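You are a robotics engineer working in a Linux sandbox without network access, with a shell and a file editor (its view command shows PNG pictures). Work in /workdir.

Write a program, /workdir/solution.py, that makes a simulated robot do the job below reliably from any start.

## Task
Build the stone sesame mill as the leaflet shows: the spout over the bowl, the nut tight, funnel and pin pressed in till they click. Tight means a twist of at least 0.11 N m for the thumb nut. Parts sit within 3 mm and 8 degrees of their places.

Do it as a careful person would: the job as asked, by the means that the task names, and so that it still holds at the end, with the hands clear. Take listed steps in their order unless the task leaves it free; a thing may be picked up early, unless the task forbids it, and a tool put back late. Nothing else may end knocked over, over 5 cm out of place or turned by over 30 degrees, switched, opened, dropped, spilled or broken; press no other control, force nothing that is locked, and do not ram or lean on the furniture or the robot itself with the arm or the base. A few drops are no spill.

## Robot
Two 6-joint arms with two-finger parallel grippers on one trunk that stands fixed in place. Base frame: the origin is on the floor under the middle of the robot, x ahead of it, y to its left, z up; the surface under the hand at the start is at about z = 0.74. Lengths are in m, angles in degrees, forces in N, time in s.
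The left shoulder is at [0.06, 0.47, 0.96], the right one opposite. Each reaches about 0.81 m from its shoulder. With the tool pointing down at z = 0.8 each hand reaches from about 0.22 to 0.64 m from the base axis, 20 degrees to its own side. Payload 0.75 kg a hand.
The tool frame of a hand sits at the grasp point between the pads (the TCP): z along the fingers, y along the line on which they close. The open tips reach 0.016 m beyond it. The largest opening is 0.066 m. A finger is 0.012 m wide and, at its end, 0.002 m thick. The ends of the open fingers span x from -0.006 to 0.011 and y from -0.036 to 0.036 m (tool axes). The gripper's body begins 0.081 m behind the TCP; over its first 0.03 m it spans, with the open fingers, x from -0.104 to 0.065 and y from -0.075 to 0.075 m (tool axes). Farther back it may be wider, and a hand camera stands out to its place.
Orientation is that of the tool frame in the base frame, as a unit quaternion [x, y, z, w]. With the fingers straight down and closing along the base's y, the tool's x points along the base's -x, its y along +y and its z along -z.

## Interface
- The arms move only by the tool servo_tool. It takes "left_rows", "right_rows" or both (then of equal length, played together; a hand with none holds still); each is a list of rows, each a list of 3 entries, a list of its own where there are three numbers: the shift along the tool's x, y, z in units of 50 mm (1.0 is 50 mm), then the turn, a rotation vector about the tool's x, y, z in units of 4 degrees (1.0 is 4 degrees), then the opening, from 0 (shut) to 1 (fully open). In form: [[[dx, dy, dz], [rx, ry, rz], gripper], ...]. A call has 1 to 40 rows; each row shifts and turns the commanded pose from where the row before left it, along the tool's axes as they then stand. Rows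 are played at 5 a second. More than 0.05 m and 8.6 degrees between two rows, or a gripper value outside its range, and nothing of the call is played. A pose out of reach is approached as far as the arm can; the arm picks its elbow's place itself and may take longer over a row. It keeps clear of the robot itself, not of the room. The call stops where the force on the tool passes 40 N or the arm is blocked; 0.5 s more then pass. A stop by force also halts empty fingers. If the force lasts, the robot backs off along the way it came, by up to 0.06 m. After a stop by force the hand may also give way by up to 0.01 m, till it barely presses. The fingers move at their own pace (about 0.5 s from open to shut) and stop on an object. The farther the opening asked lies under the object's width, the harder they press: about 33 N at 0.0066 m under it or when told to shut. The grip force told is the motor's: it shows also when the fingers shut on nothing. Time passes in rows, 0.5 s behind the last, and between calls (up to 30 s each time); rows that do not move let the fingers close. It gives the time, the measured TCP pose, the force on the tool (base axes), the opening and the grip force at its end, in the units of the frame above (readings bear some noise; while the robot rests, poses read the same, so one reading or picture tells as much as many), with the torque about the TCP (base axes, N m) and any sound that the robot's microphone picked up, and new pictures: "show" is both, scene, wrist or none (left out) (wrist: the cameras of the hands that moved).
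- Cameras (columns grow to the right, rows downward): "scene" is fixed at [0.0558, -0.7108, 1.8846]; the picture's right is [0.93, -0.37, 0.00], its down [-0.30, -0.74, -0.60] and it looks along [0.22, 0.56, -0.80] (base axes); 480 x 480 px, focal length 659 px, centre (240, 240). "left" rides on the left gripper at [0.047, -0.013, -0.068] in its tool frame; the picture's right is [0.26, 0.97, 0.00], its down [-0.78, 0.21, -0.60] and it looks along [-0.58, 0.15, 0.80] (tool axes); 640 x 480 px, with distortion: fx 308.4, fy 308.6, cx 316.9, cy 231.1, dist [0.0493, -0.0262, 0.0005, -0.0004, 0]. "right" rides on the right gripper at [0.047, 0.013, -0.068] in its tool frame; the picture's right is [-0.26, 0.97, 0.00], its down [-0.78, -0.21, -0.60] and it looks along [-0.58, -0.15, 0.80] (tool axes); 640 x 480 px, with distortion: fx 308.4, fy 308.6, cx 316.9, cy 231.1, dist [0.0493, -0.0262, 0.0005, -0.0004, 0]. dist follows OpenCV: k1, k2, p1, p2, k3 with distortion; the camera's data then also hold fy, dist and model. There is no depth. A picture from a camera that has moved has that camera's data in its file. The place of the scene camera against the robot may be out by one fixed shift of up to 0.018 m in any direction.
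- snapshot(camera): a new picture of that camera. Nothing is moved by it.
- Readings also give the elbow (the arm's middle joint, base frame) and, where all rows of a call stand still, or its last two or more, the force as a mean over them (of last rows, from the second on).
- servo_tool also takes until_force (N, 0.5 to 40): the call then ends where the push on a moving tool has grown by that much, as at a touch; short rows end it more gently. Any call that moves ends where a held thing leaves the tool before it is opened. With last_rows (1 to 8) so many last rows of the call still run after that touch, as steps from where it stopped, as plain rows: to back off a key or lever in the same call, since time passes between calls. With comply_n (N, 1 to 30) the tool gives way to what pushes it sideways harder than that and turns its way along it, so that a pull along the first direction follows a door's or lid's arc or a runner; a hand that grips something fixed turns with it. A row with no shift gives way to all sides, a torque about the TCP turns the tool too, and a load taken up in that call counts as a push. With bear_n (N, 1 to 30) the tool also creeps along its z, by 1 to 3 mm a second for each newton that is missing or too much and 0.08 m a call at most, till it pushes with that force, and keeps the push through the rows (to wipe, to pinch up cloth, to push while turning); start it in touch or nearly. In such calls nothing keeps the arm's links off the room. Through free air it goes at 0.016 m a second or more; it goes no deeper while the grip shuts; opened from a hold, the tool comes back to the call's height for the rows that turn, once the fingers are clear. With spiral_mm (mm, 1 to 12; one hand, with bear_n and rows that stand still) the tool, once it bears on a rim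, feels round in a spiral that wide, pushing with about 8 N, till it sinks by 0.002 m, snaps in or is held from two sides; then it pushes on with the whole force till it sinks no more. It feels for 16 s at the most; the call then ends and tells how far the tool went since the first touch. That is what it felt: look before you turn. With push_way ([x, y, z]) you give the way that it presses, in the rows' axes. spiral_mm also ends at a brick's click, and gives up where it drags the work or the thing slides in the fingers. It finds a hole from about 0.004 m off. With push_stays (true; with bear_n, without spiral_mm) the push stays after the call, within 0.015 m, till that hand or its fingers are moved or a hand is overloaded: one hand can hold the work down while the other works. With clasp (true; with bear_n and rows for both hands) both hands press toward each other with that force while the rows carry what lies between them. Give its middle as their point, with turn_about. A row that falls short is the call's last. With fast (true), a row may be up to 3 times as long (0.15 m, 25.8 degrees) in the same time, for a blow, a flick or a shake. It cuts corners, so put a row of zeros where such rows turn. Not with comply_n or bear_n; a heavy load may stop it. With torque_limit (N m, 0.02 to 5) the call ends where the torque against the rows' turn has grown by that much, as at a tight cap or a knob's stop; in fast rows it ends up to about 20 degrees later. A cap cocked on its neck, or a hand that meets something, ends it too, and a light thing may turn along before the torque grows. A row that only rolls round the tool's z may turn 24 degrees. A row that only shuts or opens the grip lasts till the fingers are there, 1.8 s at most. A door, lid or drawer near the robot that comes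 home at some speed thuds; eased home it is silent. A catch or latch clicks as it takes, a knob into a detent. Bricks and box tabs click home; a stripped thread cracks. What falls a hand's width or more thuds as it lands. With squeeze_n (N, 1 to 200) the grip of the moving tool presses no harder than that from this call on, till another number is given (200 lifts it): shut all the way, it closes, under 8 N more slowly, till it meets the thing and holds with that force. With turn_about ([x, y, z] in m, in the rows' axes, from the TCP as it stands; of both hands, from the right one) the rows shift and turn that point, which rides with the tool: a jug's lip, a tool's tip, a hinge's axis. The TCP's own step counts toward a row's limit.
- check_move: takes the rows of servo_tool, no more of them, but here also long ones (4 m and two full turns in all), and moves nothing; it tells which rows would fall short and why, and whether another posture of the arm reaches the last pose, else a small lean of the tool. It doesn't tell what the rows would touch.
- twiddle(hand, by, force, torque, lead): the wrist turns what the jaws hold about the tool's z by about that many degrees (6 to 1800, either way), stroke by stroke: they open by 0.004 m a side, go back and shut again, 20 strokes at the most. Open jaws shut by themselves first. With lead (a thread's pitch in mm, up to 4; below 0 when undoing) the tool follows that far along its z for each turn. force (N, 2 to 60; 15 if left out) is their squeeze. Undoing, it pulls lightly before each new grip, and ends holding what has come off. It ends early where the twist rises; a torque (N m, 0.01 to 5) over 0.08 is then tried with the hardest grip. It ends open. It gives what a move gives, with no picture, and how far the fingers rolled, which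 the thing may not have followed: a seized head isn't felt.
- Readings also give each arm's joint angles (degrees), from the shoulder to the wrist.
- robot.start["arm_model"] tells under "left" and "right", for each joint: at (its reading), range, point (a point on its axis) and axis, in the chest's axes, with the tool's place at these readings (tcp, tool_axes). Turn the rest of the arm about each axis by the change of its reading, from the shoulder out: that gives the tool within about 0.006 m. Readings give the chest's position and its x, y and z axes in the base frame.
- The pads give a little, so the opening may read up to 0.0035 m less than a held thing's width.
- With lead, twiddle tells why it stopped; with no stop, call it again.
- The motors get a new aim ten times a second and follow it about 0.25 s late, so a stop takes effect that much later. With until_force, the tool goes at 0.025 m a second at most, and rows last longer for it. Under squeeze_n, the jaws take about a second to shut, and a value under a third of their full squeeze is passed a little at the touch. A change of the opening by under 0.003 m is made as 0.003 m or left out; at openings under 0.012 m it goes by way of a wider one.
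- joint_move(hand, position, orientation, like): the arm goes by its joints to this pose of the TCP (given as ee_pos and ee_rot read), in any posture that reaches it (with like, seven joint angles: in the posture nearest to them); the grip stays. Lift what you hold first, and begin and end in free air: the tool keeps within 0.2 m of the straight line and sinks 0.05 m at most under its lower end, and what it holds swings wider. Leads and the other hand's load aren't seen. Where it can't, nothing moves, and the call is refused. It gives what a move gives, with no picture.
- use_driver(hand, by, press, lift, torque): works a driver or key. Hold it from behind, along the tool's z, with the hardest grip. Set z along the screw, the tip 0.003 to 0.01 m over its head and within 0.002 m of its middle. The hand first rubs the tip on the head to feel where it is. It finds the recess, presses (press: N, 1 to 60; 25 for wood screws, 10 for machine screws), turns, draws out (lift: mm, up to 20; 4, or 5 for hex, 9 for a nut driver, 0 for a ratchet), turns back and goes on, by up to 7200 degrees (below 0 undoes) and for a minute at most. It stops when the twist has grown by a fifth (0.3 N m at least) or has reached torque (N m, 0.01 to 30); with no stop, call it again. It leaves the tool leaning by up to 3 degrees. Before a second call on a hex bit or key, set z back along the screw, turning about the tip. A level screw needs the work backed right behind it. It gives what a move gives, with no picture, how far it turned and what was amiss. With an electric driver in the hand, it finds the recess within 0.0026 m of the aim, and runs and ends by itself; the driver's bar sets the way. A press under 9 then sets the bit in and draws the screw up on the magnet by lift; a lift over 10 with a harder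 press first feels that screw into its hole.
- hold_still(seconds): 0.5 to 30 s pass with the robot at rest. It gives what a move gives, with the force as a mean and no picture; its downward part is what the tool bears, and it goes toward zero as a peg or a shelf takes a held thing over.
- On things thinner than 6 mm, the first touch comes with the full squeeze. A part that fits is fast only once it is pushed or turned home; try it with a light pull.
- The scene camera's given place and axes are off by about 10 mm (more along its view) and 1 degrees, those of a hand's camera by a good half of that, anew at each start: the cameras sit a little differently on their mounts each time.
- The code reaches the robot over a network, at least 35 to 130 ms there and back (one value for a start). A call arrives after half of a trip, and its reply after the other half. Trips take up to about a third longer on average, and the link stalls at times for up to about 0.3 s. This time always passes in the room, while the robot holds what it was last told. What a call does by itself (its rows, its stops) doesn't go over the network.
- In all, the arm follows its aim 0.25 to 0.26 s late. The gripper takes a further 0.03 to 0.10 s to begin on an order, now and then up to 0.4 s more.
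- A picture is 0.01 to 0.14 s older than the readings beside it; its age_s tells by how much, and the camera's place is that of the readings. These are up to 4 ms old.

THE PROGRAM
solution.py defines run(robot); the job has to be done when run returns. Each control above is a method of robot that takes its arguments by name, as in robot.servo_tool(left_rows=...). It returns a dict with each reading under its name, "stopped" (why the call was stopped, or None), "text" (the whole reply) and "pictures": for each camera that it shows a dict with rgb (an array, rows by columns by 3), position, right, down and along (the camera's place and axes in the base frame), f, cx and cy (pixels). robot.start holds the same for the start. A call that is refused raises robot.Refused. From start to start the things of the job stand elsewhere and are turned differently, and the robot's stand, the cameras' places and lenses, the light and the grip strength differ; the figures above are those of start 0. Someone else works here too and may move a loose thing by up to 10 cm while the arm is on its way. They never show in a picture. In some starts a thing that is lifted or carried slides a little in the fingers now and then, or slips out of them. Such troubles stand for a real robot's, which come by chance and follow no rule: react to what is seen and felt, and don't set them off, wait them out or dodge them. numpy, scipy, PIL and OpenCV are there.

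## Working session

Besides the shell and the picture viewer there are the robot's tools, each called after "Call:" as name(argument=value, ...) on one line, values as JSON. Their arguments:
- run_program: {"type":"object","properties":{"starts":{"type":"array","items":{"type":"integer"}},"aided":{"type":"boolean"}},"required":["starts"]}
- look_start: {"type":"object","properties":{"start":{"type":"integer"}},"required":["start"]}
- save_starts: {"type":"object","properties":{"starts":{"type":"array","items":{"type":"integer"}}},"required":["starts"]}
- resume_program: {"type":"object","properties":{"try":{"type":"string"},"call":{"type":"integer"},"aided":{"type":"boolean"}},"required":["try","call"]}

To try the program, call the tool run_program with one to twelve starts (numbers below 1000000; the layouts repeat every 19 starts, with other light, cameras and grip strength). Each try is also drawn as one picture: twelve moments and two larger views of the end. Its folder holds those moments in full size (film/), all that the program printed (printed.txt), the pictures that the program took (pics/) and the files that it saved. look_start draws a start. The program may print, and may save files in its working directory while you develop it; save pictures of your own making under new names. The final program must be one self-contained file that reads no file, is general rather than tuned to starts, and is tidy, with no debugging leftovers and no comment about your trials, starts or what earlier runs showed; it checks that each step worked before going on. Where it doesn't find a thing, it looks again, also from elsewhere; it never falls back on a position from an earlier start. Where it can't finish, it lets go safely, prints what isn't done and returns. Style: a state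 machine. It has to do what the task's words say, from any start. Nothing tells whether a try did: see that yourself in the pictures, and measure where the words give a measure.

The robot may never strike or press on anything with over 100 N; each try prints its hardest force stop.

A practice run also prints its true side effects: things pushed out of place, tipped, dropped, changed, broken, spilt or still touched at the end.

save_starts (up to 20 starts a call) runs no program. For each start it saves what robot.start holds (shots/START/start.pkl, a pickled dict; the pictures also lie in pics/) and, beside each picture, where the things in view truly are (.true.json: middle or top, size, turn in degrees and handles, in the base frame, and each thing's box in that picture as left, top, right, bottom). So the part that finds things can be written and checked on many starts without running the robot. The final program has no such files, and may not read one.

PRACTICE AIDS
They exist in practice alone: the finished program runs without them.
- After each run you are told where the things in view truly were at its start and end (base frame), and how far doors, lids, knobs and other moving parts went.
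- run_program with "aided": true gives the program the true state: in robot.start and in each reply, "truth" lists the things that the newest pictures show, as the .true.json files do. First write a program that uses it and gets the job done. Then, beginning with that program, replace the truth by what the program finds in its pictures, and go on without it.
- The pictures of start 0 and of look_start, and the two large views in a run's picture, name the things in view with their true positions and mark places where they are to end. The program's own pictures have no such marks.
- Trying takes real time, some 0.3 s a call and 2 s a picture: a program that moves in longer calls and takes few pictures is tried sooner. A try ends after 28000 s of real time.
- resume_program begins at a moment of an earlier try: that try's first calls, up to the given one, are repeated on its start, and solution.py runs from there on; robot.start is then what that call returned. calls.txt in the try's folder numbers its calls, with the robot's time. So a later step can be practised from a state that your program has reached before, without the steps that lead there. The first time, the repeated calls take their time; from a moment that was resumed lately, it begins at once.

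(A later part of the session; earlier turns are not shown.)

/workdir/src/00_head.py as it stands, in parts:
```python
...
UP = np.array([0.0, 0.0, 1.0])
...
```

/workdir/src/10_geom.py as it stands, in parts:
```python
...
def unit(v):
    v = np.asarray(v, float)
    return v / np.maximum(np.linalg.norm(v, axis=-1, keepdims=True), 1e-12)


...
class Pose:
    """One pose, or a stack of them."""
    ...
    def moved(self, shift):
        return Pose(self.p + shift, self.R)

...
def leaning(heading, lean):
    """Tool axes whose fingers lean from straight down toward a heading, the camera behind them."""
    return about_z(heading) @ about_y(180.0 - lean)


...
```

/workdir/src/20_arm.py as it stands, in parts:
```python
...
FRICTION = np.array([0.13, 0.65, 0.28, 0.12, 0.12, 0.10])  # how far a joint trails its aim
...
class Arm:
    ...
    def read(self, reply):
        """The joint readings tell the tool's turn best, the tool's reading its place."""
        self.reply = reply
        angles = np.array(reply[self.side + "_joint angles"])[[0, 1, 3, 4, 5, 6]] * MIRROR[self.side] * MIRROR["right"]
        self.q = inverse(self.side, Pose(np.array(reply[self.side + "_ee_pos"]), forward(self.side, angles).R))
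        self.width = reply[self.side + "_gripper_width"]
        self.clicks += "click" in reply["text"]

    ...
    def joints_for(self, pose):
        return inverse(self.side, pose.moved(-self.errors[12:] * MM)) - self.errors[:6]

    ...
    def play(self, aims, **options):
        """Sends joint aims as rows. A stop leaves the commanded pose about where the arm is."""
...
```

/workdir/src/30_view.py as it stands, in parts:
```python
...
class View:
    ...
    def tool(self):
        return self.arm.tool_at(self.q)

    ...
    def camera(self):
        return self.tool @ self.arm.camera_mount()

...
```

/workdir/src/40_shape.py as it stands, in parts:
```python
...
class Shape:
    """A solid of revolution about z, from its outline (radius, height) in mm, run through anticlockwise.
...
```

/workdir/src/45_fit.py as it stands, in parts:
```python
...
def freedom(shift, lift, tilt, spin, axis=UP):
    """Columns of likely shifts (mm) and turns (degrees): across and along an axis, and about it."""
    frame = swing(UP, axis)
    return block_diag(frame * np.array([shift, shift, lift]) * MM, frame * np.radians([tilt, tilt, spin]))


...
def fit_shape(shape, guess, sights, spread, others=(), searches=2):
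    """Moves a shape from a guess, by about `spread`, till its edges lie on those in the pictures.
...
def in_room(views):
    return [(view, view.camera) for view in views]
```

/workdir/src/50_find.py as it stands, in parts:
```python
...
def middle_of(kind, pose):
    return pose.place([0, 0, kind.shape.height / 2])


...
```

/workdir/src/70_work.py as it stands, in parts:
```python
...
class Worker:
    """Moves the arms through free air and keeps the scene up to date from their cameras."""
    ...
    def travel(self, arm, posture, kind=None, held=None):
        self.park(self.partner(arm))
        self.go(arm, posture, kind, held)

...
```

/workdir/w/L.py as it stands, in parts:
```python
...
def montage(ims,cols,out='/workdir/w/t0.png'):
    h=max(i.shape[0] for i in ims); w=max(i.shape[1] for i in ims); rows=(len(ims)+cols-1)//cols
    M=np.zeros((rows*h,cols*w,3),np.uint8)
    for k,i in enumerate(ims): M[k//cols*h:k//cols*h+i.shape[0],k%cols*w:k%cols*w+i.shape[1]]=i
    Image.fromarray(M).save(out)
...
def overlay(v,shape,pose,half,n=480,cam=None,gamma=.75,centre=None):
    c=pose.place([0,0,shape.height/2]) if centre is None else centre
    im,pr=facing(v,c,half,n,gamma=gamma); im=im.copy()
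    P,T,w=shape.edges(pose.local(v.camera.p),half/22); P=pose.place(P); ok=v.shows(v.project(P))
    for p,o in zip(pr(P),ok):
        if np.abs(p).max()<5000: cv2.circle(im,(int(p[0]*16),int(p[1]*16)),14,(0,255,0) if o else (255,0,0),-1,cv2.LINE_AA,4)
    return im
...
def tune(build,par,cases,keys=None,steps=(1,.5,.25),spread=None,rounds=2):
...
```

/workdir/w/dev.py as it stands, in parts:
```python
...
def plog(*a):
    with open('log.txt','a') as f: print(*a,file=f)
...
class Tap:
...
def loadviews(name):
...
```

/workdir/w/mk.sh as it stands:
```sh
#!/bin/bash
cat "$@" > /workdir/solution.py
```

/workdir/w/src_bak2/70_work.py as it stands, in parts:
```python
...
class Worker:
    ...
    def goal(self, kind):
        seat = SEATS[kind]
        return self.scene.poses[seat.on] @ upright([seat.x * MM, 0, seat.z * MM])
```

View /workdir/w/t0.png

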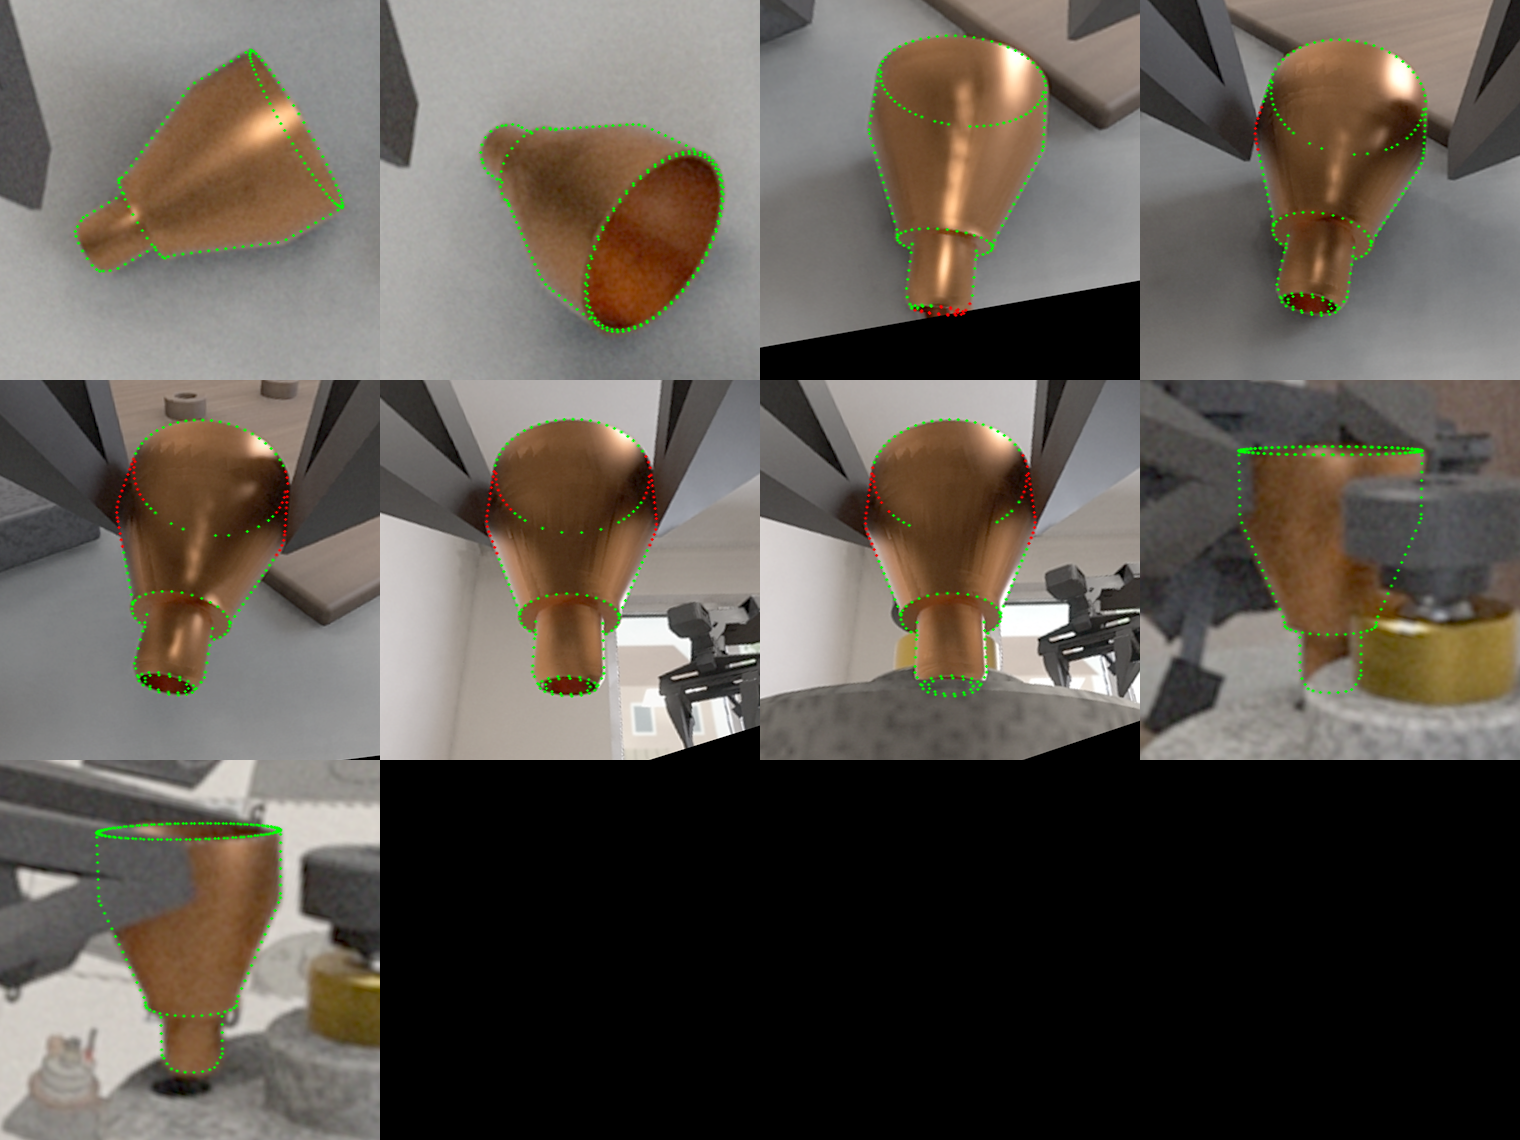

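```bash
cd /workdir && export OMP_NUM_THREADS=1 && cat > w/t.py <<'EOF'
exec(open('w/L.py').read())
cases=[]
for r in ('018_start3','018_start8'):
    arms,V,D=loadviews('runs/%s/v.pkl'%r); print(D['truth']['copper funnel'])
    K=[(Pose(*p),[V[i] for i in ix]) for n,p,ix in D['keep'] if n=='funnel']
    print([(len(v),v[0].arm.side) for p,v in K])
    cases+=[list(K[0]),[K[2][0],K[1][1]+K[2][1]]]+[list(k) for k in K[3:5]]
def build(rt,zt,rs,zs,rh,zh,rk,zk,r,h): return Shape([(0,0),(rt,0),(rs,zt),(rs,zs),(rh,zs),(rh,zs+zh),(rk,zk),(r,h),(0,h)])
par=dict(rt=4.5,zt=2.3,rs=5.7,zs=11.8,rh=8.5,zh=1.0,rk=16.5,zk=31.8,r=16.5,h=44)
par=tune(build,par,cases,steps=(.4,.2,.1),spread=freedom(1,1,.7,.7),rounds=1)
sh=build(**par); ims=[]
for c in cases:
    f=fit_shape(sh,c[0],in_room(c[1]),freedom(1,1,.7,.7),searches=0); line='%.2f'%f.support
    if len(c[1])==2:
        for v in c[1]:
            g=f.pose
            for _ in range(4): g=fit_shape(sh,g,in_room([v]),freedom(2,2,2,2),searches=0).pose
            line+=' depth bias %.2f'%(1e3*unit(middle_of(funnel,f.pose)-v.camera.p)@(middle_of(funnel,g)-middle_of(funnel,f.pose)))
    print(line); ims.append(overlay(c[1][-1],sh,f.pose,.03,380,gamma=.6))
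montage(ims,4)
EOF
time python w/t.py
```

```text
{'name': 'copper funnel', 'centre': [0.419, 0.077, 0.894], 'size': [0.034, 0.032, 0.044], 'yaw': -2.0, 'tilt': 2, 'foot_top_z': [0.871, 0.917]}
[(2, 'right'), (1, 'left'), (1, 'left'), (1, 'left'), (1, 'left'), (1, 'left'), (2, 'right')]
{'name': 'copper funnel', 'centre': [0.531, -0.047, 0.895], 'size': [0.034, 0.032, 0.044], 'yaw': 92.0, 'tilt': 1, 'foot_top_z': [0.873, 0.917]}
[(2, 'right'), (1, 'right'), (1, 'right'), (1, 'right'), (1, 'right'), (1, 'right')]
start 0.534
0.550 {'rt': 4.1, 'zt': 2.7, 'rs': 5.7, 'zs': 11.8, 'rh': 8.5, 'zh': 1.4, 'rk': 16.5, 'zk': 31.4, 'r': 16.5, 'h': 44}
0.590 {'rt': 4.3, 'zt': 2.5, 'rs': 5.7, 'zs': 11.8, 'rh': 8.7, 'zh': 1.6, 'rk': 16.5, 'zk': 31.4, 'r': 16.7, 'h': 43.6}
0.604 {'rt': 4.4, 'zt': 2.5, 'rs': 5.6, 'zs': 11.8, 'rh': 8.7, 'zh': 1.6, 'rk': 16.5, 'zk': 31.4, 'r': 16.7, 'h': 43.6}
0.58 depth bias 0.12 depth bias -0.29
0.42 depth bias -0.36 depth bias -0.53
0.62
0.70
0.40 depth bias -0.36 depth bias 1.20
0.66 depth bias -0.14 depth bias -0.05
0.78
0.67
real	0m7.074s
user	0m6.855s
sys	0m0.155s
```

View /workdir/w/t0.png

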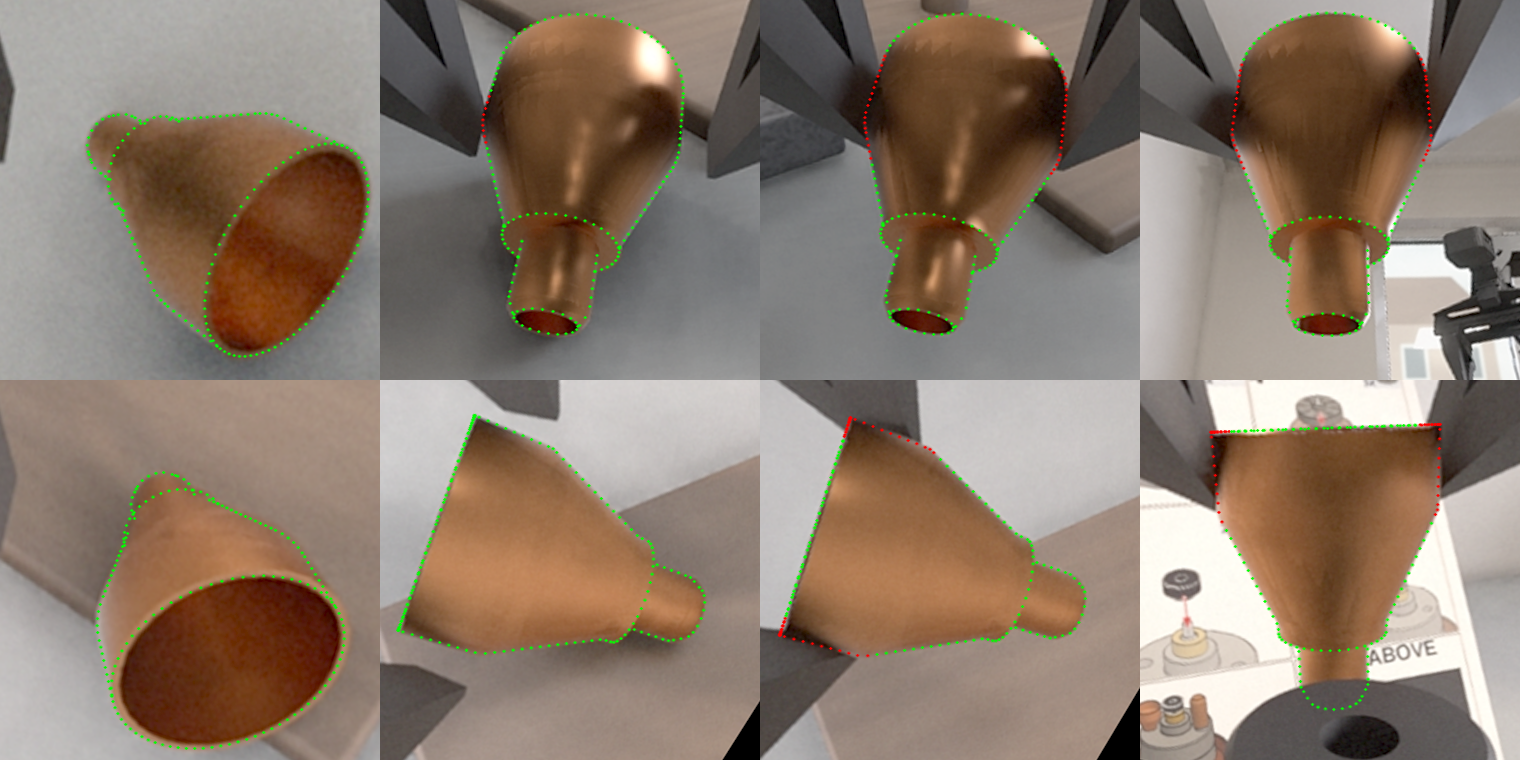

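```bash
cd /workdir && cat runs/018_start{3,8}/log.txt | grep "down \|^PICK\|^LOWER" | sed 's/F \[.*//; s/  */ /g; s/ n [0-9]* t.*//' | awk '/^[PL]/{printf "\n%s\n",$0; next} {printf "%s%s",$0,($2=="0"?"\n":" |")}' | sed 's/ down //g; s/ lag//g' | grep -v '^$' | cut -c1-230
```

```text
PICK bowl
15 [1. 3. 6.9] dq [ 0.1 -0.63 -0.17 -0.24 -0.11 0.15]  |7 [-0.7 0. -1.1] dq [-0.05 0.21 -0.18 0.36 0.17 -0.3 ]  |0 [0.3 0. 1.2] dq [-0.05 -0.17 0.09 0.06 -0.03 -0.21] 
LOWER bowl
15 [1.5 0.7 2.2] dq [-0.07 -0. -0.44 -0. 0.23 -0.19]  |7 [ 1. -0.3 0.6] dq [-0.1 -0.18 0.23 -0. -0.36 -0.22]  |0 [-0.1 -0.9 -0.8] dq [-0.06 -0.1 0.35 0. -0.26 0.41] 
PICK catch pan
15 [ 0.3 -0.4 0. ] dq [-0.05 0.05 -0.06 -0.12 0.03 0.19]  |7 [-0. 0.5 -0.5] dq [ 0.18 0.22 -0.17 0.22 0.26 -0.28]  |0 [0.9 0. 0.2] dq [ 0.07 -0. -0.03 -0.29 -0.03 0.35] 
LOWER catch pan
15 [ 0.2 -0.7 -3.7] dq [-0.07 0.59 -0.38 0.17 0.26 -0.48]  |7 [-0.4 -0.2 -0.1] dq [ 0.03 -0.1 0.26 -0.34 -0.27 0.41]  |0 [0.8 0. 5. ] dq [ 0.01 -0.49 -0.06 0.13 -0.05 -0.14] 
15 [-0.4 0.7 -3.5] dq [ 0.07 0.19 0.31 -0.17 -0.12 0.4 ]  |7 [-1.3 -1.1 2.1] dq [-0.16 -0.1 -0.24 0.05 0.32 0.09]  |0 [1.4 0.8 0.9] dq [ 0.15 0.05 -0.28 0.12 0.26 -0.36] 
PICK furrowed stone
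15 [-1.4 -0.5 -1.7] dq [-0.09 0.21 -0.05 0.25 0.25 -0.18]  |7 [ 0.7 -0.1 1.5] dq [ 0.01 -0.09 -0.17 0.02 0.21 -0.17]  |0 [ 0.4 0.5 -0.4] dq [ 0.12 0.12 -0.09 -0.18 0.05 0.11] 
LOWER furrowed stone
15 [ 0.2 -1.1 2.7] dq [ 0.02 -0.14 -0.14 -0.29 -0.12 0.13]  |7 [0.1 0.2 0.1] dq [ 0. 0.17 -0.42 0.17 0.6 -0.21]  |0 [ 0.5 -0. -0.4] dq [ 0.02 -0.01 0.15 -0.03 -0.31 0.08] 
PICK runner stone
15 [-1.1 -0. -0.3] dq [ 0.03 -0.03 0.16 -0.32 0.09 0.31]  |7 [ 1. -0.3 -0.3] dq [-0.03 0.14 -0.16 0.03 -0.15 0.09]  |0 [ 0.6 -0.6 0.7] dq [-0.01 0.04 -0.21 0.02 0.18 -0.07] 
LOWER runner stone
15 [ 0.8 0.3 -0.2] dq [-0.01 0.1 -0.17 0.31 0.12 0. ]  |7 [-0.1 -0.7 2.3] dq [ 0.02 -0.1 -0.22 -0.23 0.16 0.07]  |0 [-0.3 -0.5 -0.8] dq [-0.11 0.14 -0.12 0.19 0.08 -0.2 ] 
PICK brass collar
15 [-0.7 0.3 -0.9] dq [ 0.1 0.16 -0.15 0.19 0.26 -0.19]  |7 [0.4 0.9 1.3] dq [-0.03 -0.13 -0.08 0.35 -0.08 -0.47]  |0 [ 0.5 -1.8 -0.7] dq [-0.01 0.13 0. -0.62 0.35 0.83] 
15 [0. 1. 0.5] dq [ 0. -0.08 0.02 0.16 -0.26 -0.15]  |7 [-0.2 -1. -1.5] dq [-0.03 0.13 0.14 -0.32 -0.09 0.37]  |0 [0.3 0.1 1. ] dq [-0.01 0.01 -0.39 0.79 0.55 -0.78] 
LOWER brass collar
15 [0.3 0.7 0.6] dq [ 0.06 0.32 -0.73 -0.19 0.59 -0.17]  |7 [-0.6 0.2 -3.1] dq [-0.04 0.09 0.43 0.36 -0.45 -0.09]  |0 [0.8 0. 2.7] dq [ 0.06 -0.06 -0.38 -0.46 0.3 0.24] 
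15 [-0.1 -0.7 -3.7] dq [-0.07 0.19 0.26 0.17 -0.08 0.21]  |7 [-0.1 0.6 1.9] dq [ 0.01 0.02 -0.39 0.12 0.33 -0.21]  |0 [-0.1 0.1 3.6] dq [-0.01 -0.27 -0.13 0.1 0.17 -0.38] 
15 [-0.9 -0.2 -5.6] dq [ 0.09 0.19 0.66 -0.1 -0.58 0.05]  |7 [0.6 0.4 3.2] dq [-0.1 -0.02 -0.52 0.29 0.43 0.04]  |0 [ 0.6 -0.7 0.9] dq [-0.06 -0.03 -0.16 -0.08 0.26 -0.11] 
PICK thumb nut
15 [ 0.7 -0.2 2.3] dq [ 0.13 -0.32 0.2 -0.27 -0.14 0.31]  |7 [-1. -0.1 0.3] dq [-0.19 -0.01 -0.08 0.34 0.22 -0.38]  |0 [ 0.1 0.5 -1. ] dq [ 0.03 0.04 0.14 -0.03 -0.18 -0.23] 
LOWER thumb nut
15 [-0.4 0.3 -1.6] dq [ 0.14 0.07 0.2 -0.43 -0.04 0.11]  |7 [-0.3 -0.5 0.2] dq [-0.17 -0.03 -0. 0.33 -0.06 0.01]  |0 [-0.4 -0.1 0.6] dq [-0.1 -0.32 0.46 0.15 -0.44 -0.06] 
15 [ 0.2 0.7 -0.5] dq [ 0.01 -0.17 0.44 0.17 -0.36 -0.2 ]  |7 [ 1.1 -1. 1.3] dq [ 0.01 0.36 -0.88 0.03 0.54 0.14]  |0 [ 0.3 0.8 -1.9] dq [ 0.03 0.06 0.27 0.13 -0.18 0.02] 
PICK funnel
15 [-0.7 -2.5 0.6] dq [-0.17 0.19 -0.38 0.28 -0.12 -0.43]  |7 [ 0.2 -0.1 1. ] dq [-0.07 0.01 -0.23 0.22 0.44 0.04]  |0 [ 0.8 -2. 3. ] dq [ 0.1 -0.19 -0.13 -0.26 -0.32 0.11] 
15 [-0.9 0.8 -2.2] dq [-0.04 0.11 0.18 -0.08 -0.11 0.25]  |7 [ 0.7 1.2 -0.1] dq [-0.03 0.01 -0.02 0.45 0.4 -0.63]  |0 [-0.7 -0.1 -0.9] dq [ 0.04 0.16 -0.28 -0.75 0.26 0.73] 
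LOWER funnel
15 [ 0.9 -1. -0.7] dq [-0.11 -0.05 0.03 -0.26 -0.52 -0.24]  |7 [-0.5 0.1 1.2] dq [ 0. -0.05 -0.05 0.09 0.24 0.15]  |0 [-0.2 0.3 -0.9] dq [ 0.01 0.03 0.17 -0.08 -0.03 0.31] 
PICK bowl
15 [ 0.3 -0.1 0.5] dq [ 0.09 0.07 -0.28 -0.34 0.49 0.58]  |7 [ 0.8 0.5 -0.4] dq [-0.04 0.35 -0.53 0.07 0.57 -0.45]  |0 [-0.3 -0.4 -0.2] dq [-0.05 -0.16 0.36 0.08 -0.51 0.02] 
LOWER bowl
15 [ 0.4 -0.3 0.8] dq [-0.07 0.08 -0.31 0.05 0.41 -0.01]  |7 [ 0.5 -0. -0.6] dq [-0.07 0.27 -0.41 0.06 0.31 -0.13]  |0 [-2.1 -0.9 -1.8] dq [ 0.1 -0.24 0.83 0.06 -0.52 0.13] 
15 [-0.4 0.3 -1.4] dq [ 0.04 0.16 -0.04 0.05 -0.05 0.09]  |7 [1.5 0.4 4. ] dq [-0.13 -0.3 -0.21 0.06 0.19 -0.09]  |0 [ 0.8 -0.2 -2.6] dq [-0.03 0.2 0.13 -0.14 -0.46 -0.1 ] 
PICK catch pan
15 [ 1. -1. 0.2] dq [ 0. -0.17 0.11 0.2 -0.45 -0.12]  |7 [-0.5 0.9 -1. ] dq [ 0.08 0.26 -0.16 -0.23 0.26 -0. ]  |0 [-0.2 -2. -0.5] dq [-0.31 0.12 -0.09 0.17 -0.1 -0. ] 
15 [0.2 2.5 0.3] dq [ 0.26 -0.16 0.31 0.13 -0.08 0. ]  |7 [ 0.4 -0.7 0.1] dq [-0.04 -0.08 0.06 0.13 -0.23 -0.11]  |0 [-0.9 1.4 0.1] dq [ 0.11 0.03 -0.01 -0.29 0.32 0.04] 
15 [ 0.4 -1.1 -0. ] dq [-0.06 0.12 -0.27 -0.08 0.13 0.09]  |7 [ 1.1 -1.3 -0.1] dq [ 0. -0.03 -0.08 0.11 -0.32 -0.15]  |0 [-0.2 1.2 -0.6] dq [ 0.01 0.28 -0.12 0.09 0.38 0.29] 
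LOWER catch pan
15 [-0.2 1.6 -5.6] dq [ 0.03 0.37 0.08 0.12 0.38 -0.12]  |7 [-0.9 0.3 -1.4] dq [-0. 0.08 -0.06 -0.29 0.38 0.51]  |0 [ 1.3 -0.5 4.6] dq [-0. -0.13 -0.46 0.3 0.18 -0.53] 
15 [-0.7 -0.2 -5.1] dq [-0.01 0.38 0.1 -0.25 -0.06 0.48]  |7 [ 0. 0.1 -0.4] dq [-0.02 -0. 0.09 0.13 -0.08 -0.32]  |0 [-0.5 -0.9 3.8] dq [-0.03 -0.3 -0.03 -0.26 -0.08 0.43] 
15 [-0.5 0.8 -4.6] dq [-0.01 0.26 0.2 0.06 0.06 -0.43]  |7 [ 0.4 -0.4 2.3] dq [ 0.02 -0.01 -0.39 -0.12 0.3 0.35]  |0 [0.2 0.1 1.9] dq [ 0.03 -0.36 0.5 0.08 -0.66 0.12] 
PICK furrowed stone
15 [-0.8 0.2 -2.7] dq [-0.13 0.51 -0.14 0.25 0.3 -0.04]  |7 [ 0.6 -0.1 1.1] dq [ 0.05 -0.16 -0.03 -0.06 -0.07 0.05]  |0 [0.2 0.3 0.2] dq [ 0.03 -0.06 0.1 0.15 -0.12 0.17] 
LOWER furrowed stone
15 [-0.6 -0.8 2.4] dq [-0.03 -0.2 0.02 -0.26 -0.1 0.23]  |7 [-0.3 0.2 -1.2] dq [-0.03 0.14 -0.15 0.15 0.33 -0.13]  |0 [ 0. -0.6 -0.2] dq [-0.05 0.07 -0.04 0.07 -0.12 -0.19] 
PICK runner stone
15 [-0.9 -1.9 -0.8] dq [-0.28 0.32 -0.32 0. 0.34 0.12]  |7 [ 0.6 0.6 -0.1] dq [ 0.09 0.02 0.02 0.14 -0.04 -0.09]  |0 [ 1.6 -1.3 -0.5] dq [ 0.02 0.43 -0.8 -0.19 0.25 0.32] 
15 [-1.7 1.1 0.8] dq [-0.04 -0.4 0.58 -0.08 -0.08 -0.25]  |7 [ 0.5 -0.3 -0.3] dq [ 0.03 0.05 -0.09 0.01 -0.11 -0.02]  |0 [-0.2 0.3 -0.2] dq [ 0.02 0.01 -0.03 -0.17 0.04 -0.02] 
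LOWER runner stone
15 [-0.4 0.2 0.1] dq [-0.05 -0.09 0.07 0.34 -0.04 -0.07]  |7 [-0. -0.9 3.4] dq [-0.02 -0.13 -0.23 -0.21 0.13 -0.03]  |0 [ 0.5 -0.7 -0.9] dq [ 0.03 0.29 -0.38 0.18 0.25 -0.3 ] 
PICK brass collar
15 [0.5 0.3 1.5] dq [ 0.01 0. -0.33 0.04 0.37 -0.04]  |7 [0.7 0.7 0. ] dq [ 0.03 -0.03 0.03 -0.06 -0.29 0.22]  |0 [0.1 1. 0.2] dq [ 0.06 -0.02 -0.05 0.07 -0.07 -0.09] 
LOWER brass collar
15 [ 1.5 -0.3 -0.9] dq [-0.13 -0.08 0.4 0.05 -0.66 -0.44]  |7 [-0.8 0.9 2.6] dq [ 0.07 0.03 -0.56 0.14 0.59 0.4 ]  |0 [-0.2 -1. -2. ] dq [-0.04 -0.06 0.45 -0.07 -0.24 -0.18] 
PICK thumb nut
15 [ 0.9 -0.7 -0. ] dq [-0.04 -0. -0.08 -0.17 -0.14 0.11]  |7 [-0.3 1.5 -0.5] dq [ 0.06 0.23 -0.04 0.57 0.23 -0.36]  |0 [-1.2 -1.2 0.6] dq [-0.09 -0.24 0.1 -0.81 0.13 0.59] 
15 [ 1. 0.5 -1. ] dq [ 0.04 0.27 -0.11 0.48 -0.16 -0.56]  |7 [ 0.6 -1.2 0.6] dq [-0.26 -0.09 0.03 0.11 0.06 -0.3 ]  |0 [0.4 0.9 1.1] dq [ 0.21 -0.14 -0.23 -0.66 0.2 1.08] 
LOWER thumb nut
15 [ 2. 1. -0.4] dq [-0.13 0.43 -0.67 0.2 0.05 0.09]  |7 [-0.6 0.2 -3.1] dq [ 0.18 0.24 0.16 -0.45 -0.07 0.06]  |0 [-0.2 -1.5 -2. ] dq [-0.15 -0.01 0.28 0.27 -0.01 0.19] 
15 [-0.7 1.7 0.7] dq [ 0.18 0.08 -0.24 -0.07 0.06 -0.18]  |7 [-0.4 -0.6 1.8] dq [-0.01 -0.21 0.02 0.04 0.23 -0.03]  |0 [0.6 0.4 4.2] dq [ 0. -0.27 -0.21 -0.06 0.06 0.07] 
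15 [ 1.5 -0. -2.3] dq [-0.09 0.13 0.28 -0.17 -0.62 0.11]  |7 [-0.3 0.2 2.4] dq [ 0.05 0.01 -0.51 0.06 0.63 -0.08]  |0 [-0.2 -0.5 0.3] dq [-0. -0.16 0.24 -0.05 -0.1 0.05] 
15 [0.3 0.2 0.3] dq [-0.01 0.29 -0.59 -0.03 0.42 0.18]  |7 [-1. -0. -2.1] dq [ 0.02 0.11 0.21 0.13 0.04 -0.12]  |0 [1.3 0.6 3.1] dq [ 0.03 -0.08 -0.45 -0.17 0.01 0.35] 
15 [-1.2 -0.2 -2.1] dq [ 0.01 0.18 0.05 0.06 0.26 -0.35]  |7 [1.4 1.1 2.5] dq [ 0.01 0.05 -0.5 0.06 -0.06 0.37]  |0 [-0.5 -0.5 -3.2] dq [ 0.03 -0.09 0.73 -0.04 -0.52 -0.07] 
15 [-0.2 -0.1 -0. ] dq [ 0.02 0.16 -0.36 -0.15 0.37 -0.13]  |7 [-1.3 -0.2 -4. ] dq [ 0.02 -0.04 0.87 0.25 -0.45 -0.2 ]  |0 [0.7 0.3 1.8] dq [-0.01 0.07 -0.47 -0.04 0.24 0.03] 
PICK funnel
15 [-0.8 0.1 -1.4] dq [-0.08 0.24 0.15 0.41 -0.21 -0.93]  |7 [ 0.4 -0.5 1.1] dq [ 0.22 -0.27 -0.15 -1.01 0.1 1.39]  |0 [-0. -0.5 -0.3] dq [-0.13 -0.02 0.17 0.4 -0.27 -0.38] 
LOWER funnel
15 [-0.4 0. 1.1] dq [ 0. -0.18 0.06 0.18 -0.01 -0.1 ]  |7 [0.3 0.3 1.2] dq [ 0.01 -0.17 0.19 -0.24 -0.24 -0.06]  |0 [-0.1 -0.7 -0.8] dq [ 0.01 0.06 0.07 -0.1 0.13 0.01] 
```

```bash
cd /workdir && cat > w/e7.py <<'EOF'
def run(robot):
    robot=Tap(robot); W=Worker(robot); rng=np.random.default_rng(0)
    for side,p,hd,ln in (('right',(.49,-.03,.96),62,30),('left',(.42,.04,.96),-50,65)):
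        arm=W.arms[side=='right']; tool=Pose(np.array(p),leaning(hd,ln)); W.travel(arm,arm.joints_for(tool.moved(UP*.03))); plog(side,arm.goal.round(0))
        for name,extra,n,rest in (('plain 7',0,7,1),('plain 3',0,3,1),('plain 3 r0',0,3,0),('extra 7',1,7,1),('extra 3',1,3,1)):
            q0=arm.joints_for(tool); top=arm.joints_for(tool.moved(UP*.022)); d=top-q0
            if extra: d=np.where(np.abs(d)<[.5,1,1,1,1,1],np.sign(d+1e-9)*[.5,1,1,1,1,1],d)
            way=-np.sign(d); off=arm.sag+way*FRICTION; out=[]
            for k in range(9):
                aims=[q0+d+off-2*way*FRICTION]*2+[q0+d*(1-(i+1)/n)+off for i in range(n)]
                arm.play(aims+aims[-1:]*rest); arm.goal=q0; out.append(np.r_[arm.lag*1e3,arm.q-q0])
                if k==0 or k>3: off=off+(q0-arm.q)*(1 if k in (0,4) else .6)
            out=np.array(out); plog(name,'d',d.round(1),'\n  repeat sd',out[1:5].std(0).round(2),'\n  lags',*[o[:3].round(1) for o in out])
EOF
w/mk.sh src/*.py w/dev.py w/e7.py
```

```text
(no output)
```

Call:
run_program(starts=[3,8], aided=true)

```text
start 3: the program crashed; ended at 119 s after 53 calls; force stops 0; side effects: none; picture: runs/019_start3/film.png
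truly, at the start (base frame, m): mill base middle [0.42, 0.008, 0.826], turned -89.0 degrees; sesame bowl middle [0.26, 0.041, 0.757], turned -34.0 degrees; catch pan middle [0.325, 0.344, 0.756], turned -91.0 degrees; furrowed millstone middle [0.533, 0.381, 0.764], turned -166.0 degrees; runner stone middle [0.491, 0.231, 0.769], turned 93.0 degrees; brass collar middle [0.484, -0.178, 0.754], turned 14.0 degrees; wooden grip middle [0.454, -0.367, 0.771], turned 6.0 degrees; thumb nut middle [0.272, -0.042, 0.748], turned 12.0 degrees; copper funnel middle [0.27, -0.095, 0.752], turned 47.0 degrees; handle pin middle [0.379, -0.287, 0.756], turned -44.0 degrees; mill fittings board middle [0.405, -0.265, 0.751], turned -90.0 degrees; millstone board middle [0.376, 0.332, 0.744], turned -91.0 degrees; sesame mill leaflet middle [0.693, 0.034, 0.873], turned -96.0 degrees
truly, at the end (base frame, m): mill base middle [0.42, 0.008, 0.826], turned -89.0 degrees; sesame bowl middle [0.26, 0.041, 0.757], turned -34.0 degrees; catch pan middle [0.325, 0.344, 0.756], turned -91.0 degrees; furrowed millstone middle [0.533, 0.381, 0.764], turned -166.0 degrees; runner stone middle [0.491, 0.231, 0.769], turned 93.0 degrees; brass collar middle [0.484, -0.178, 0.754], turned 14.0 degrees; wooden grip middle [0.454, -0.367, 0.771], turned 6.0 degrees; thumb nut middle [0.272, -0.042, 0.748], turned 12.0 degrees; copper funnel middle [0.27, -0.095, 0.752], turned 47.0 degrees; handle pin middle [0.379, -0.287, 0.756], turned -44.0 degrees; sesame mill leaflet middle [0.693, 0.034, 0.873], turned -96.0 degrees; mill fittings board middle [0.405, -0.265, 0.751], turned -90.0 degrees; millstone board middle [0.376, 0.332, 0.744], turned -91.0 degrees
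Traceback (most recent call last):
  File "solution.py", line 1789, in run
    arm.play(aims+aims[-1:]*rest); arm.goal=q0; out.append(np.r_[arm.lag*1e3,arm.q-q0])
    ~~~~~~~~^^^^^^^^^^^^^^^^^^^^^
  File "solution.py", line 246, in play
    raise Stopped(f"the {self.side} arm was stopped: {self.reply['stopped'] or 'out of reach'}")
<run_path>.Stopped: the left arm was stopped: out of reach

start 8: the program crashed; ended at 131 s after 58 calls; force stops 0; side effects: none; picture: runs/019_start8/film.png
truly, at the start (base frame, m): mill base middle [0.462, -0.03, 0.826], turned 167.0 degrees; sesame bowl middle [0.346, -0.261, 0.765], turned -137.0 degrees; catch pan middle [0.376, 0.28, 0.756], turned -82.0 degrees; runner stone middle [0.513, 0.226, 0.769], turned -82.0 degrees; brass collar middle [0.53, -0.257, 0.754], turned 71.0 degrees; wooden grip middle [0.507, -0.384, 0.771], turned 80.0 degrees; thumb nut middle [0.38, -0.353, 0.756], turned -74.0 degrees; copper funnel middle [0.344, -0.424, 0.76], turned -30.0 degrees; handle pin middle [0.46, -0.366, 0.756], turned 11.0 degrees; millstone board middle [0.429, 0.277, 0.744], turned -82.0 degrees; mill fittings board middle [0.456, -0.319, 0.751], turned -83.0 degrees
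truly, at the end (base frame, m): mill base middle [0.462, -0.03, 0.826], turned 167.0 degrees; sesame bowl middle [0.346, -0.261, 0.765], turned -137.0 degrees; catch pan middle [0.376, 0.28, 0.756], turned -82.0 degrees; furrowed millstone middle [0.53, 0.411, 0.766], turned -68.0 degrees; runner stone middle [0.513, 0.226, 0.769], turned -82.0 degrees; brass collar middle [0.53, -0.257, 0.754], turned 71.0 degrees; wooden grip middle [0.507, -0.384, 0.771], turned 80.0 degrees; thumb nut middle [0.38, -0.353, 0.756], turned -74.0 degrees; copper funnel middle [0.344, -0.424, 0.76], turned -30.0 degrees; handle pin middle [0.46, -0.366, 0.756], turned 11.0 degrees; millstone board middle [0.429, 0.277, 0.744], turned -82.0 degrees; sesame mill leaflet middle [0.752, 0.018, 0.873], turned -88.0 degrees; mill fittings board middle [0.456, -0.319, 0.751], turned -83.0 degrees
Traceback (most recent call last):
  File "solution.py", line 1789, in run
    arm.play(aims+aims[-1:]*rest); arm.goal=q0; out.append(np.r_[arm.lag*1e3,arm.q-q0])
    ~~~~~~~~^^^^^^^^^^^^^^^^^^^^^
  File "solution.py", line 246, in play
    raise Stopped(f"the {self.side} arm was stopped: {self.reply['stopped'] or 'out of reach'}")
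<run_path>.Stopped: the left arm was stopped: out of reach
```

```bash
cd /workdir && cat runs/019_start*/log.txt | sed 's/  */ /g; s/\[ /[/g; s/ \]/]/g'
```

```text
right [43. 46. 46. 11. 60. -23.]
plain 7 d [0. -0.5 -3.4 -0.5 3.8 0.9] 
 repeat sd [0.51 0.3 0.66 0.03 0.03 0.17 0.15 0.21 0.21] 
 lags [0.9 0.6 0.8] [-1.4 0.3 -2.3] [-1.3 0.3 -1.9] [-0.1 -0.3 -0.6] [-1. -0.3 -1.1] [0.6 -0.1 0.3] [0. 0.2 0.9] [1.1 -0.9 -0.2] [0.1 -0. 0.3]
plain 3 d [0. -0.5 -3.4 -0.5 3.8 0.9] 
 repeat sd [0.43 0.25 0.71 0.01 0.06 0.14 0.16 0.11 0.28] 
 lags [1.1 0.6 1.3] [0. -1.1 -1.1] [-0.5 -0.5 0.1] [-0.4 -1. -1.] [-1.2 -0.6 -1.9] [0.1 -0.3 0.9] [1.2 -0.4 -0.2] [0.2 -0.5 -1.7] [-0.6 0.8 2.4]
plain 3 r0 d [0. -0.5 -3.4 -0.5 3.8 0.9] 
 repeat sd [0.41 0.38 0.62 0.01 0.01 0.14 0.13 0.21 0.14] 
 lags [0.5 -0.3 1.2] [-0.2 -0.5 -0.3] [0.2 -0.4 -1.7] [-0.2 0.3 -0.5] [0.8 0.3 -0.1] [-0.7 0.3 0.] [-0.5 0.4 -3.1] [0.9 -0.1 0.8] [-0.4 0.1 0.6]
extra 7 d [0.5 -1. -3.4 -1. 3.8 1.] 
 repeat sd [0.44 0.46 0.69 0.08 0.09 0.18 0.1 0.14 0.1] 
 lags [0.2 0.1 -0.6] [-0.6 0.4 0.2] [0.3 -0.4 -1.5] [-0.9 0.6 -0.3] [-0.3 0.8 0.2] [-1.5 0. -0.2] [0. 0.2 0.4] [0. -0.3 -0.3] [-0.4 0.3 1.8]
extra 3 d [0.5 -1. -3.4 -1. 3.8 1.] 
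 repeat sd [0.37 0.29 0.48 0.09 0.12 0.17 0.21 0.2 0.13] 
 lags [-1.3 0.7 0.2] [1.2 -0.3 -0.2] [0.2 0.3 0.6] [0.6 0.4 0.8] [0.4 0.4 -0.3] [0.2 -0.3 0.5] [-0.3 -0. -0.5] [0.4 -0.5 1.2] [-0.1 -0.4 0.1]
left [-50. 25. 98. 179. 8. -179.]
 call 53 servo_tool stopped: None ['left hand out of reach, approached as far as the arm can: row 1 (row 1: joint 4, 6 at its end (1 is at the shoulder); short by 0.008 m and 5.0 degrees)']
right [43. 46. 46. 11. 60. -23.]
plain 7 d [0. -0.5 -3.4 -0.5 3.8 0.9] 
 repeat sd [0.36 0.89 1.19 0.07 0.14 0.32 0.23 0.16 0.21] 
 lags [0.5 -0.9 -3.] [1.4 0.2 2.6] [0.8 -1.1 0.8] [0.4 -2.3 -0.3] [1. -1.3 2.4] [0.7 0.9 2.4] [-1.6 -0.3 -4.4] [1.5 0.3 1.4] [-1.4 0. 1.1]
plain 3 d [0. -0.5 -3.4 -0.5 3.8 0.9] 
 repeat sd [0.81 0.81 0.61 0.09 0.02 0.16 0.18 0.22 0.26] 
 lags [1.5 0.7 1.2] [0.1 -1.1 -5.4] [0.1 -1.5 -3.9] [0.3 -1.4 -4.5] [-1.7 0.5 -5.3] [1.1 -1. 1.6] [-0.3 0.4 1.9] [-0.1 -2.2 -1.6] [0.3 -0.9 2.6]
plain 3 r0 d [0. -0.5 -3.4 -0.5 3.8 0.9] 
 repeat sd [0.65 0.84 0.72 0.07 0.05 0.2 0.14 0.17 0.15] 
 lags [-0.5 0.2 1.3] [1. -1.6 0.4] [0. -0.4 -0.9] [0. 0.6 1.] [1.5 -1.2 0.7] [0.3 -1. -0.5] [-1.1 -0.6 -3.3] [-0.8 -1.3 -1.2] [1.9 0.5 2.5]
extra 7 d [0.5 -1. -3.4 -1. 3.8 1.] 
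 repeat sd [0.83 0.59 1.27 0.04 0.21 0.56 0.09 0.37 0.11] 
 lags [0.8 -0.3 2.] [0.3 -0.6 -1.1] [-0.9 -1.4 -0.7] [0.5 0.2 -0.] [-1.5 -1. -3.4] [0.9 -0.6 3.4] [0.8 1.2 1.4] [-1.6 0.6 -1.3] [0.2 0.9 -0.9]
extra 3 d [0.5 -1. -3.4 -1. 3.8 1.] 
 repeat sd [0.53 1.02 0.48 0.12 0.13 0.31 0.12 0.17 0.29] 
 lags [1.5 -1. -0.9] [-2.8 0.5 2.] [-3.6 2.7 3.2] [-2.1 1.2 2.6] [-2.8 0. 2.1] [1.6 0.3 2.1] [1.1 0. 0.3] [-2. 0.6 -0.8] [0.8 -0.7 0.8]
left [-50. 25. 98. 179. 8. -179.]
 call 58 servo_tool stopped: None ['left hand out of reach, approached as far as the arm can: row 1 (row 1: joint 4, 6 at its end (1 is at the shoulder); short by 0.01 m and 2.0 degrees)']
```

```bash
cd /workdir && grep -v "find \|down " runs/018_start3/log.txt | sed 's/dq \[[^]]*\]//; s/M \[.*//; s/  */ /g' | awk '/LOCATE furrowed/{f=1} /LOCATE brass/{f=0} f' | cut -c1-150; grep -h "find " runs/018_start{3,8,9}/log.txt | grep "pin\|funnel" | cut -c1-200
```

```text
LOCATE furrowed stone n 125 t 208
 inspect furrowed stone sup 0.43 moved [0.3 0.2 0.9] tilt 6 hover 0.8 [0.5282 0.3835 0.7665]
PLAN furrowed stone n 129 t 213
 move 5.8 left True lean 28 [ 1.2 -3.2 46.4]
PICK furrowed stone n 129 t 214
 refit furrowed stone sup 0.51 n 150 moved [-0.6 0.5 0.3] [-0.2 0.4 0.1]
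 refit furrowed stone sup 0.58 n 141 moved [-0.3 0.4 0.3] [-0.1 0.2 0. ]
 shut lag [ 0.3 0.3 -0.6] F [-0.5, 0.9, 6.9] 
 lifted lag [ 1.2 -2.4 -2.4] F [5.6, 0.5, -13.0] 
 in hand sup 0.64 [18.5 0.3 42.7] moved [-0.1 -0.2 -0.1] [ 0.1 -0.2 0.1] w 31.3
CARRY furrowed stone n 139 t 226
 over lag [0.5 2.3 4.5] F [-10.8, 10.5, -7.4] 
 in hand sup 0.61 [18.4 0. 42.6] moved [0. 0. 0.1] [-0. 0.1 0. ] w 31.3
 refit base sup 0.36 n 82 moved [1. 0.4 0.6] [ 0. -0.1 -0.1]
LOWER furrowed stone n 142 t 232
 in hand sup 0.62 [18.4 0. 42.6] moved [-0. -0. 0.] [ 0. -0. 0.] w 31.3
 refit base sup 0.14 n 41 moved [0.5 0.9 0.2] [-0. 0.1 -0.5]
 in h 85.6 lag [-0.1 0.3 -0.4] F [-0.1, -0.1, 0.4] 
 h 63.7 stuck 0 lag [-0.5 0.8 0.1] F [-0.5, -0.9, 0.7] 
 h 42.3 stuck 0 lag [-0.1 0.4 0.6] F [0.5, -1.3, 0.6] 
 h 20.5 stuck 0 lag [-0.1 0. 0.2] F [0.7, -1.0, 0.3] 
 h 0.4 stuck 0 lag [0.3 0.2 1.9] F [-1.9, 2.6, 2.3] 
RELEASE furrowed stone n 151 t 245
 eased lag [ 0.2 0.4 -0.4] F [2.5, -2.1, 6.5] 
 open lag [-0.5 2.1 -3.4] F [-1.9, 3.0, 1.6] 
VERIFY furrowed stone n 154 t 249
 refit furrowed stone sup 0.52 n 236 moved [0.3 0. 0.9] [0.5 0.6 0. ]
 refit base sup 0.54 n 67 moved [-0.1 0.3 0.3] [ 0.1 0.1 -0.3]
 TRUTH base [0.42, 0.008, 0.826] -89.0 0 | furrowed millstone [ 0. 1. 98.] yaw -90 tilt 0
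CHOOSE furrowed stone n 159 t 254
LOCATE runner stone n 159 t 254
 inspect runner stone sup 0.47 moved [ 0.2 -0.2 1.1] tilt 0 hover 1.5 [0.487 0.2325 0.771 ]
PLAN runner stone n 163 t 259
 move 5.7 left True lean 28 [-2.8 -1. 50.5]
PICK runner stone n 163 t 260
 refit runner stone sup 0.51 n 162 moved [0.2 0.1 0.2] [0.2 0. 0. ]
 refit runner stone sup 0.55 n 156 moved [0.2 0.1 0.1] [ 0.1 -0. -0.1]
 shut lag [ 0.7 -0.9 0.6] F [0.0, 1.5, 5.9] 
 lifted lag [ 0.2 -0.8 -3. ] F [1.9, -0.9, -15.4] 
 in hand sup 0.53 [22.4 0. 46.2] moved [ 0.1 -0. -0.1] [-0.2 0.1 -0.4] w 39.2
CARRY runner stone n 173 t 271
 over lag [0.2 0.3 5.5] F [-9.6, 11.3, -9.0] 
 in hand sup 0.57 [22.5 -0. 46.2] moved [ 0.1 -0.1 -0. ] [0.1 0.1 0. ] w 39.2
 refit base sup 0.41 n 72 moved [0.9 0.3 0.7] [ 0. -0.1 0. ]
LOWER runner stone n 176 t 275
 in hand sup 0.60 [22.5 -0.1 46.2] moved [-0. 0. -0.] [-0. -0.1 0. ] w 39.2
 refit base sup 0.13 n 39 moved [0.1 0.5 0.1] [-0. 0. -0.3]
 in h 63.5 lag [0.5 0.4 1.5] F [0.6, -1.0, -0.8] 
 h 41.8 stuck 0 lag [ 0.2 -0.8 0.3] F [0.8, -1.2, -1.4] 
 h 20.9 stuck 0 lag [ 0.1 -0.1 1. ] F [0.7, -1.1, 0.7] 
 h 0.3 stuck 0 lag [ 0.3 -0.4 1.4] F [-0.9, -0.3, 0.3] 
RELEASE runner stone n 184 t 287
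 eased lag [-0.9 1. -0.5] F [5.2, -5.4, -4.6] 
 open lag [-1.6 3.3 -2.9] F [4.8, -6.2, -2.9] 
VERIFY runner stone n 187 t 291
 refit runner stone sup 0.52 n 291 moved [-0.5 0. -0.1] [0. 0.2 3.1]
 refit base sup 0.47 n 58 moved [-0.4 0.1 0.1] [ 0.1 0. -0.4]
 TRUTH base [0.42, 0.008, 0.826] -89.0 0 | runner stone [ 0. 1. 125.] yaw -177 tilt 0
CHOOSE runner stone n 192 t 296
   find funnel [([0.268, -0.096, 0.755], 0.215, 0.64, 0.298)]
   find handle pin [([0.377, -0.286, 0.755], 0.202, 0.29, 0.132), ([0.786, 0.259, 0.754], 0.19, 0.38, 0.167), ([0.771, 0.622, 0.756], 0.156, 0.22, 0.086)]
   find funnel [([0.339, -0.425, 0.76], 0.288, 0.57, 0.307)]
   find handle pin [([0.239, 0.065, 0.743], 0.169, 0.18, 0.076), ([0.652, 0.043, 0.759], 0.156, 0.21, 0.083), ([0.241, 0.108, 0.748], 0.155, 0.21, 0.083)]
   find funnel [([0.513, -0.155, 0.759], 0.22, 0.68, 0.319)]
   find handle pin [([0.694, -0.228, 0.758], 0.185, 0.4, 0.173), ([0.637, -0.228, 0.766], 0.17, 0.25, 0.103), ([0.762, -0.269, 0.753], 0.152, 0.23, 0.09)]
```

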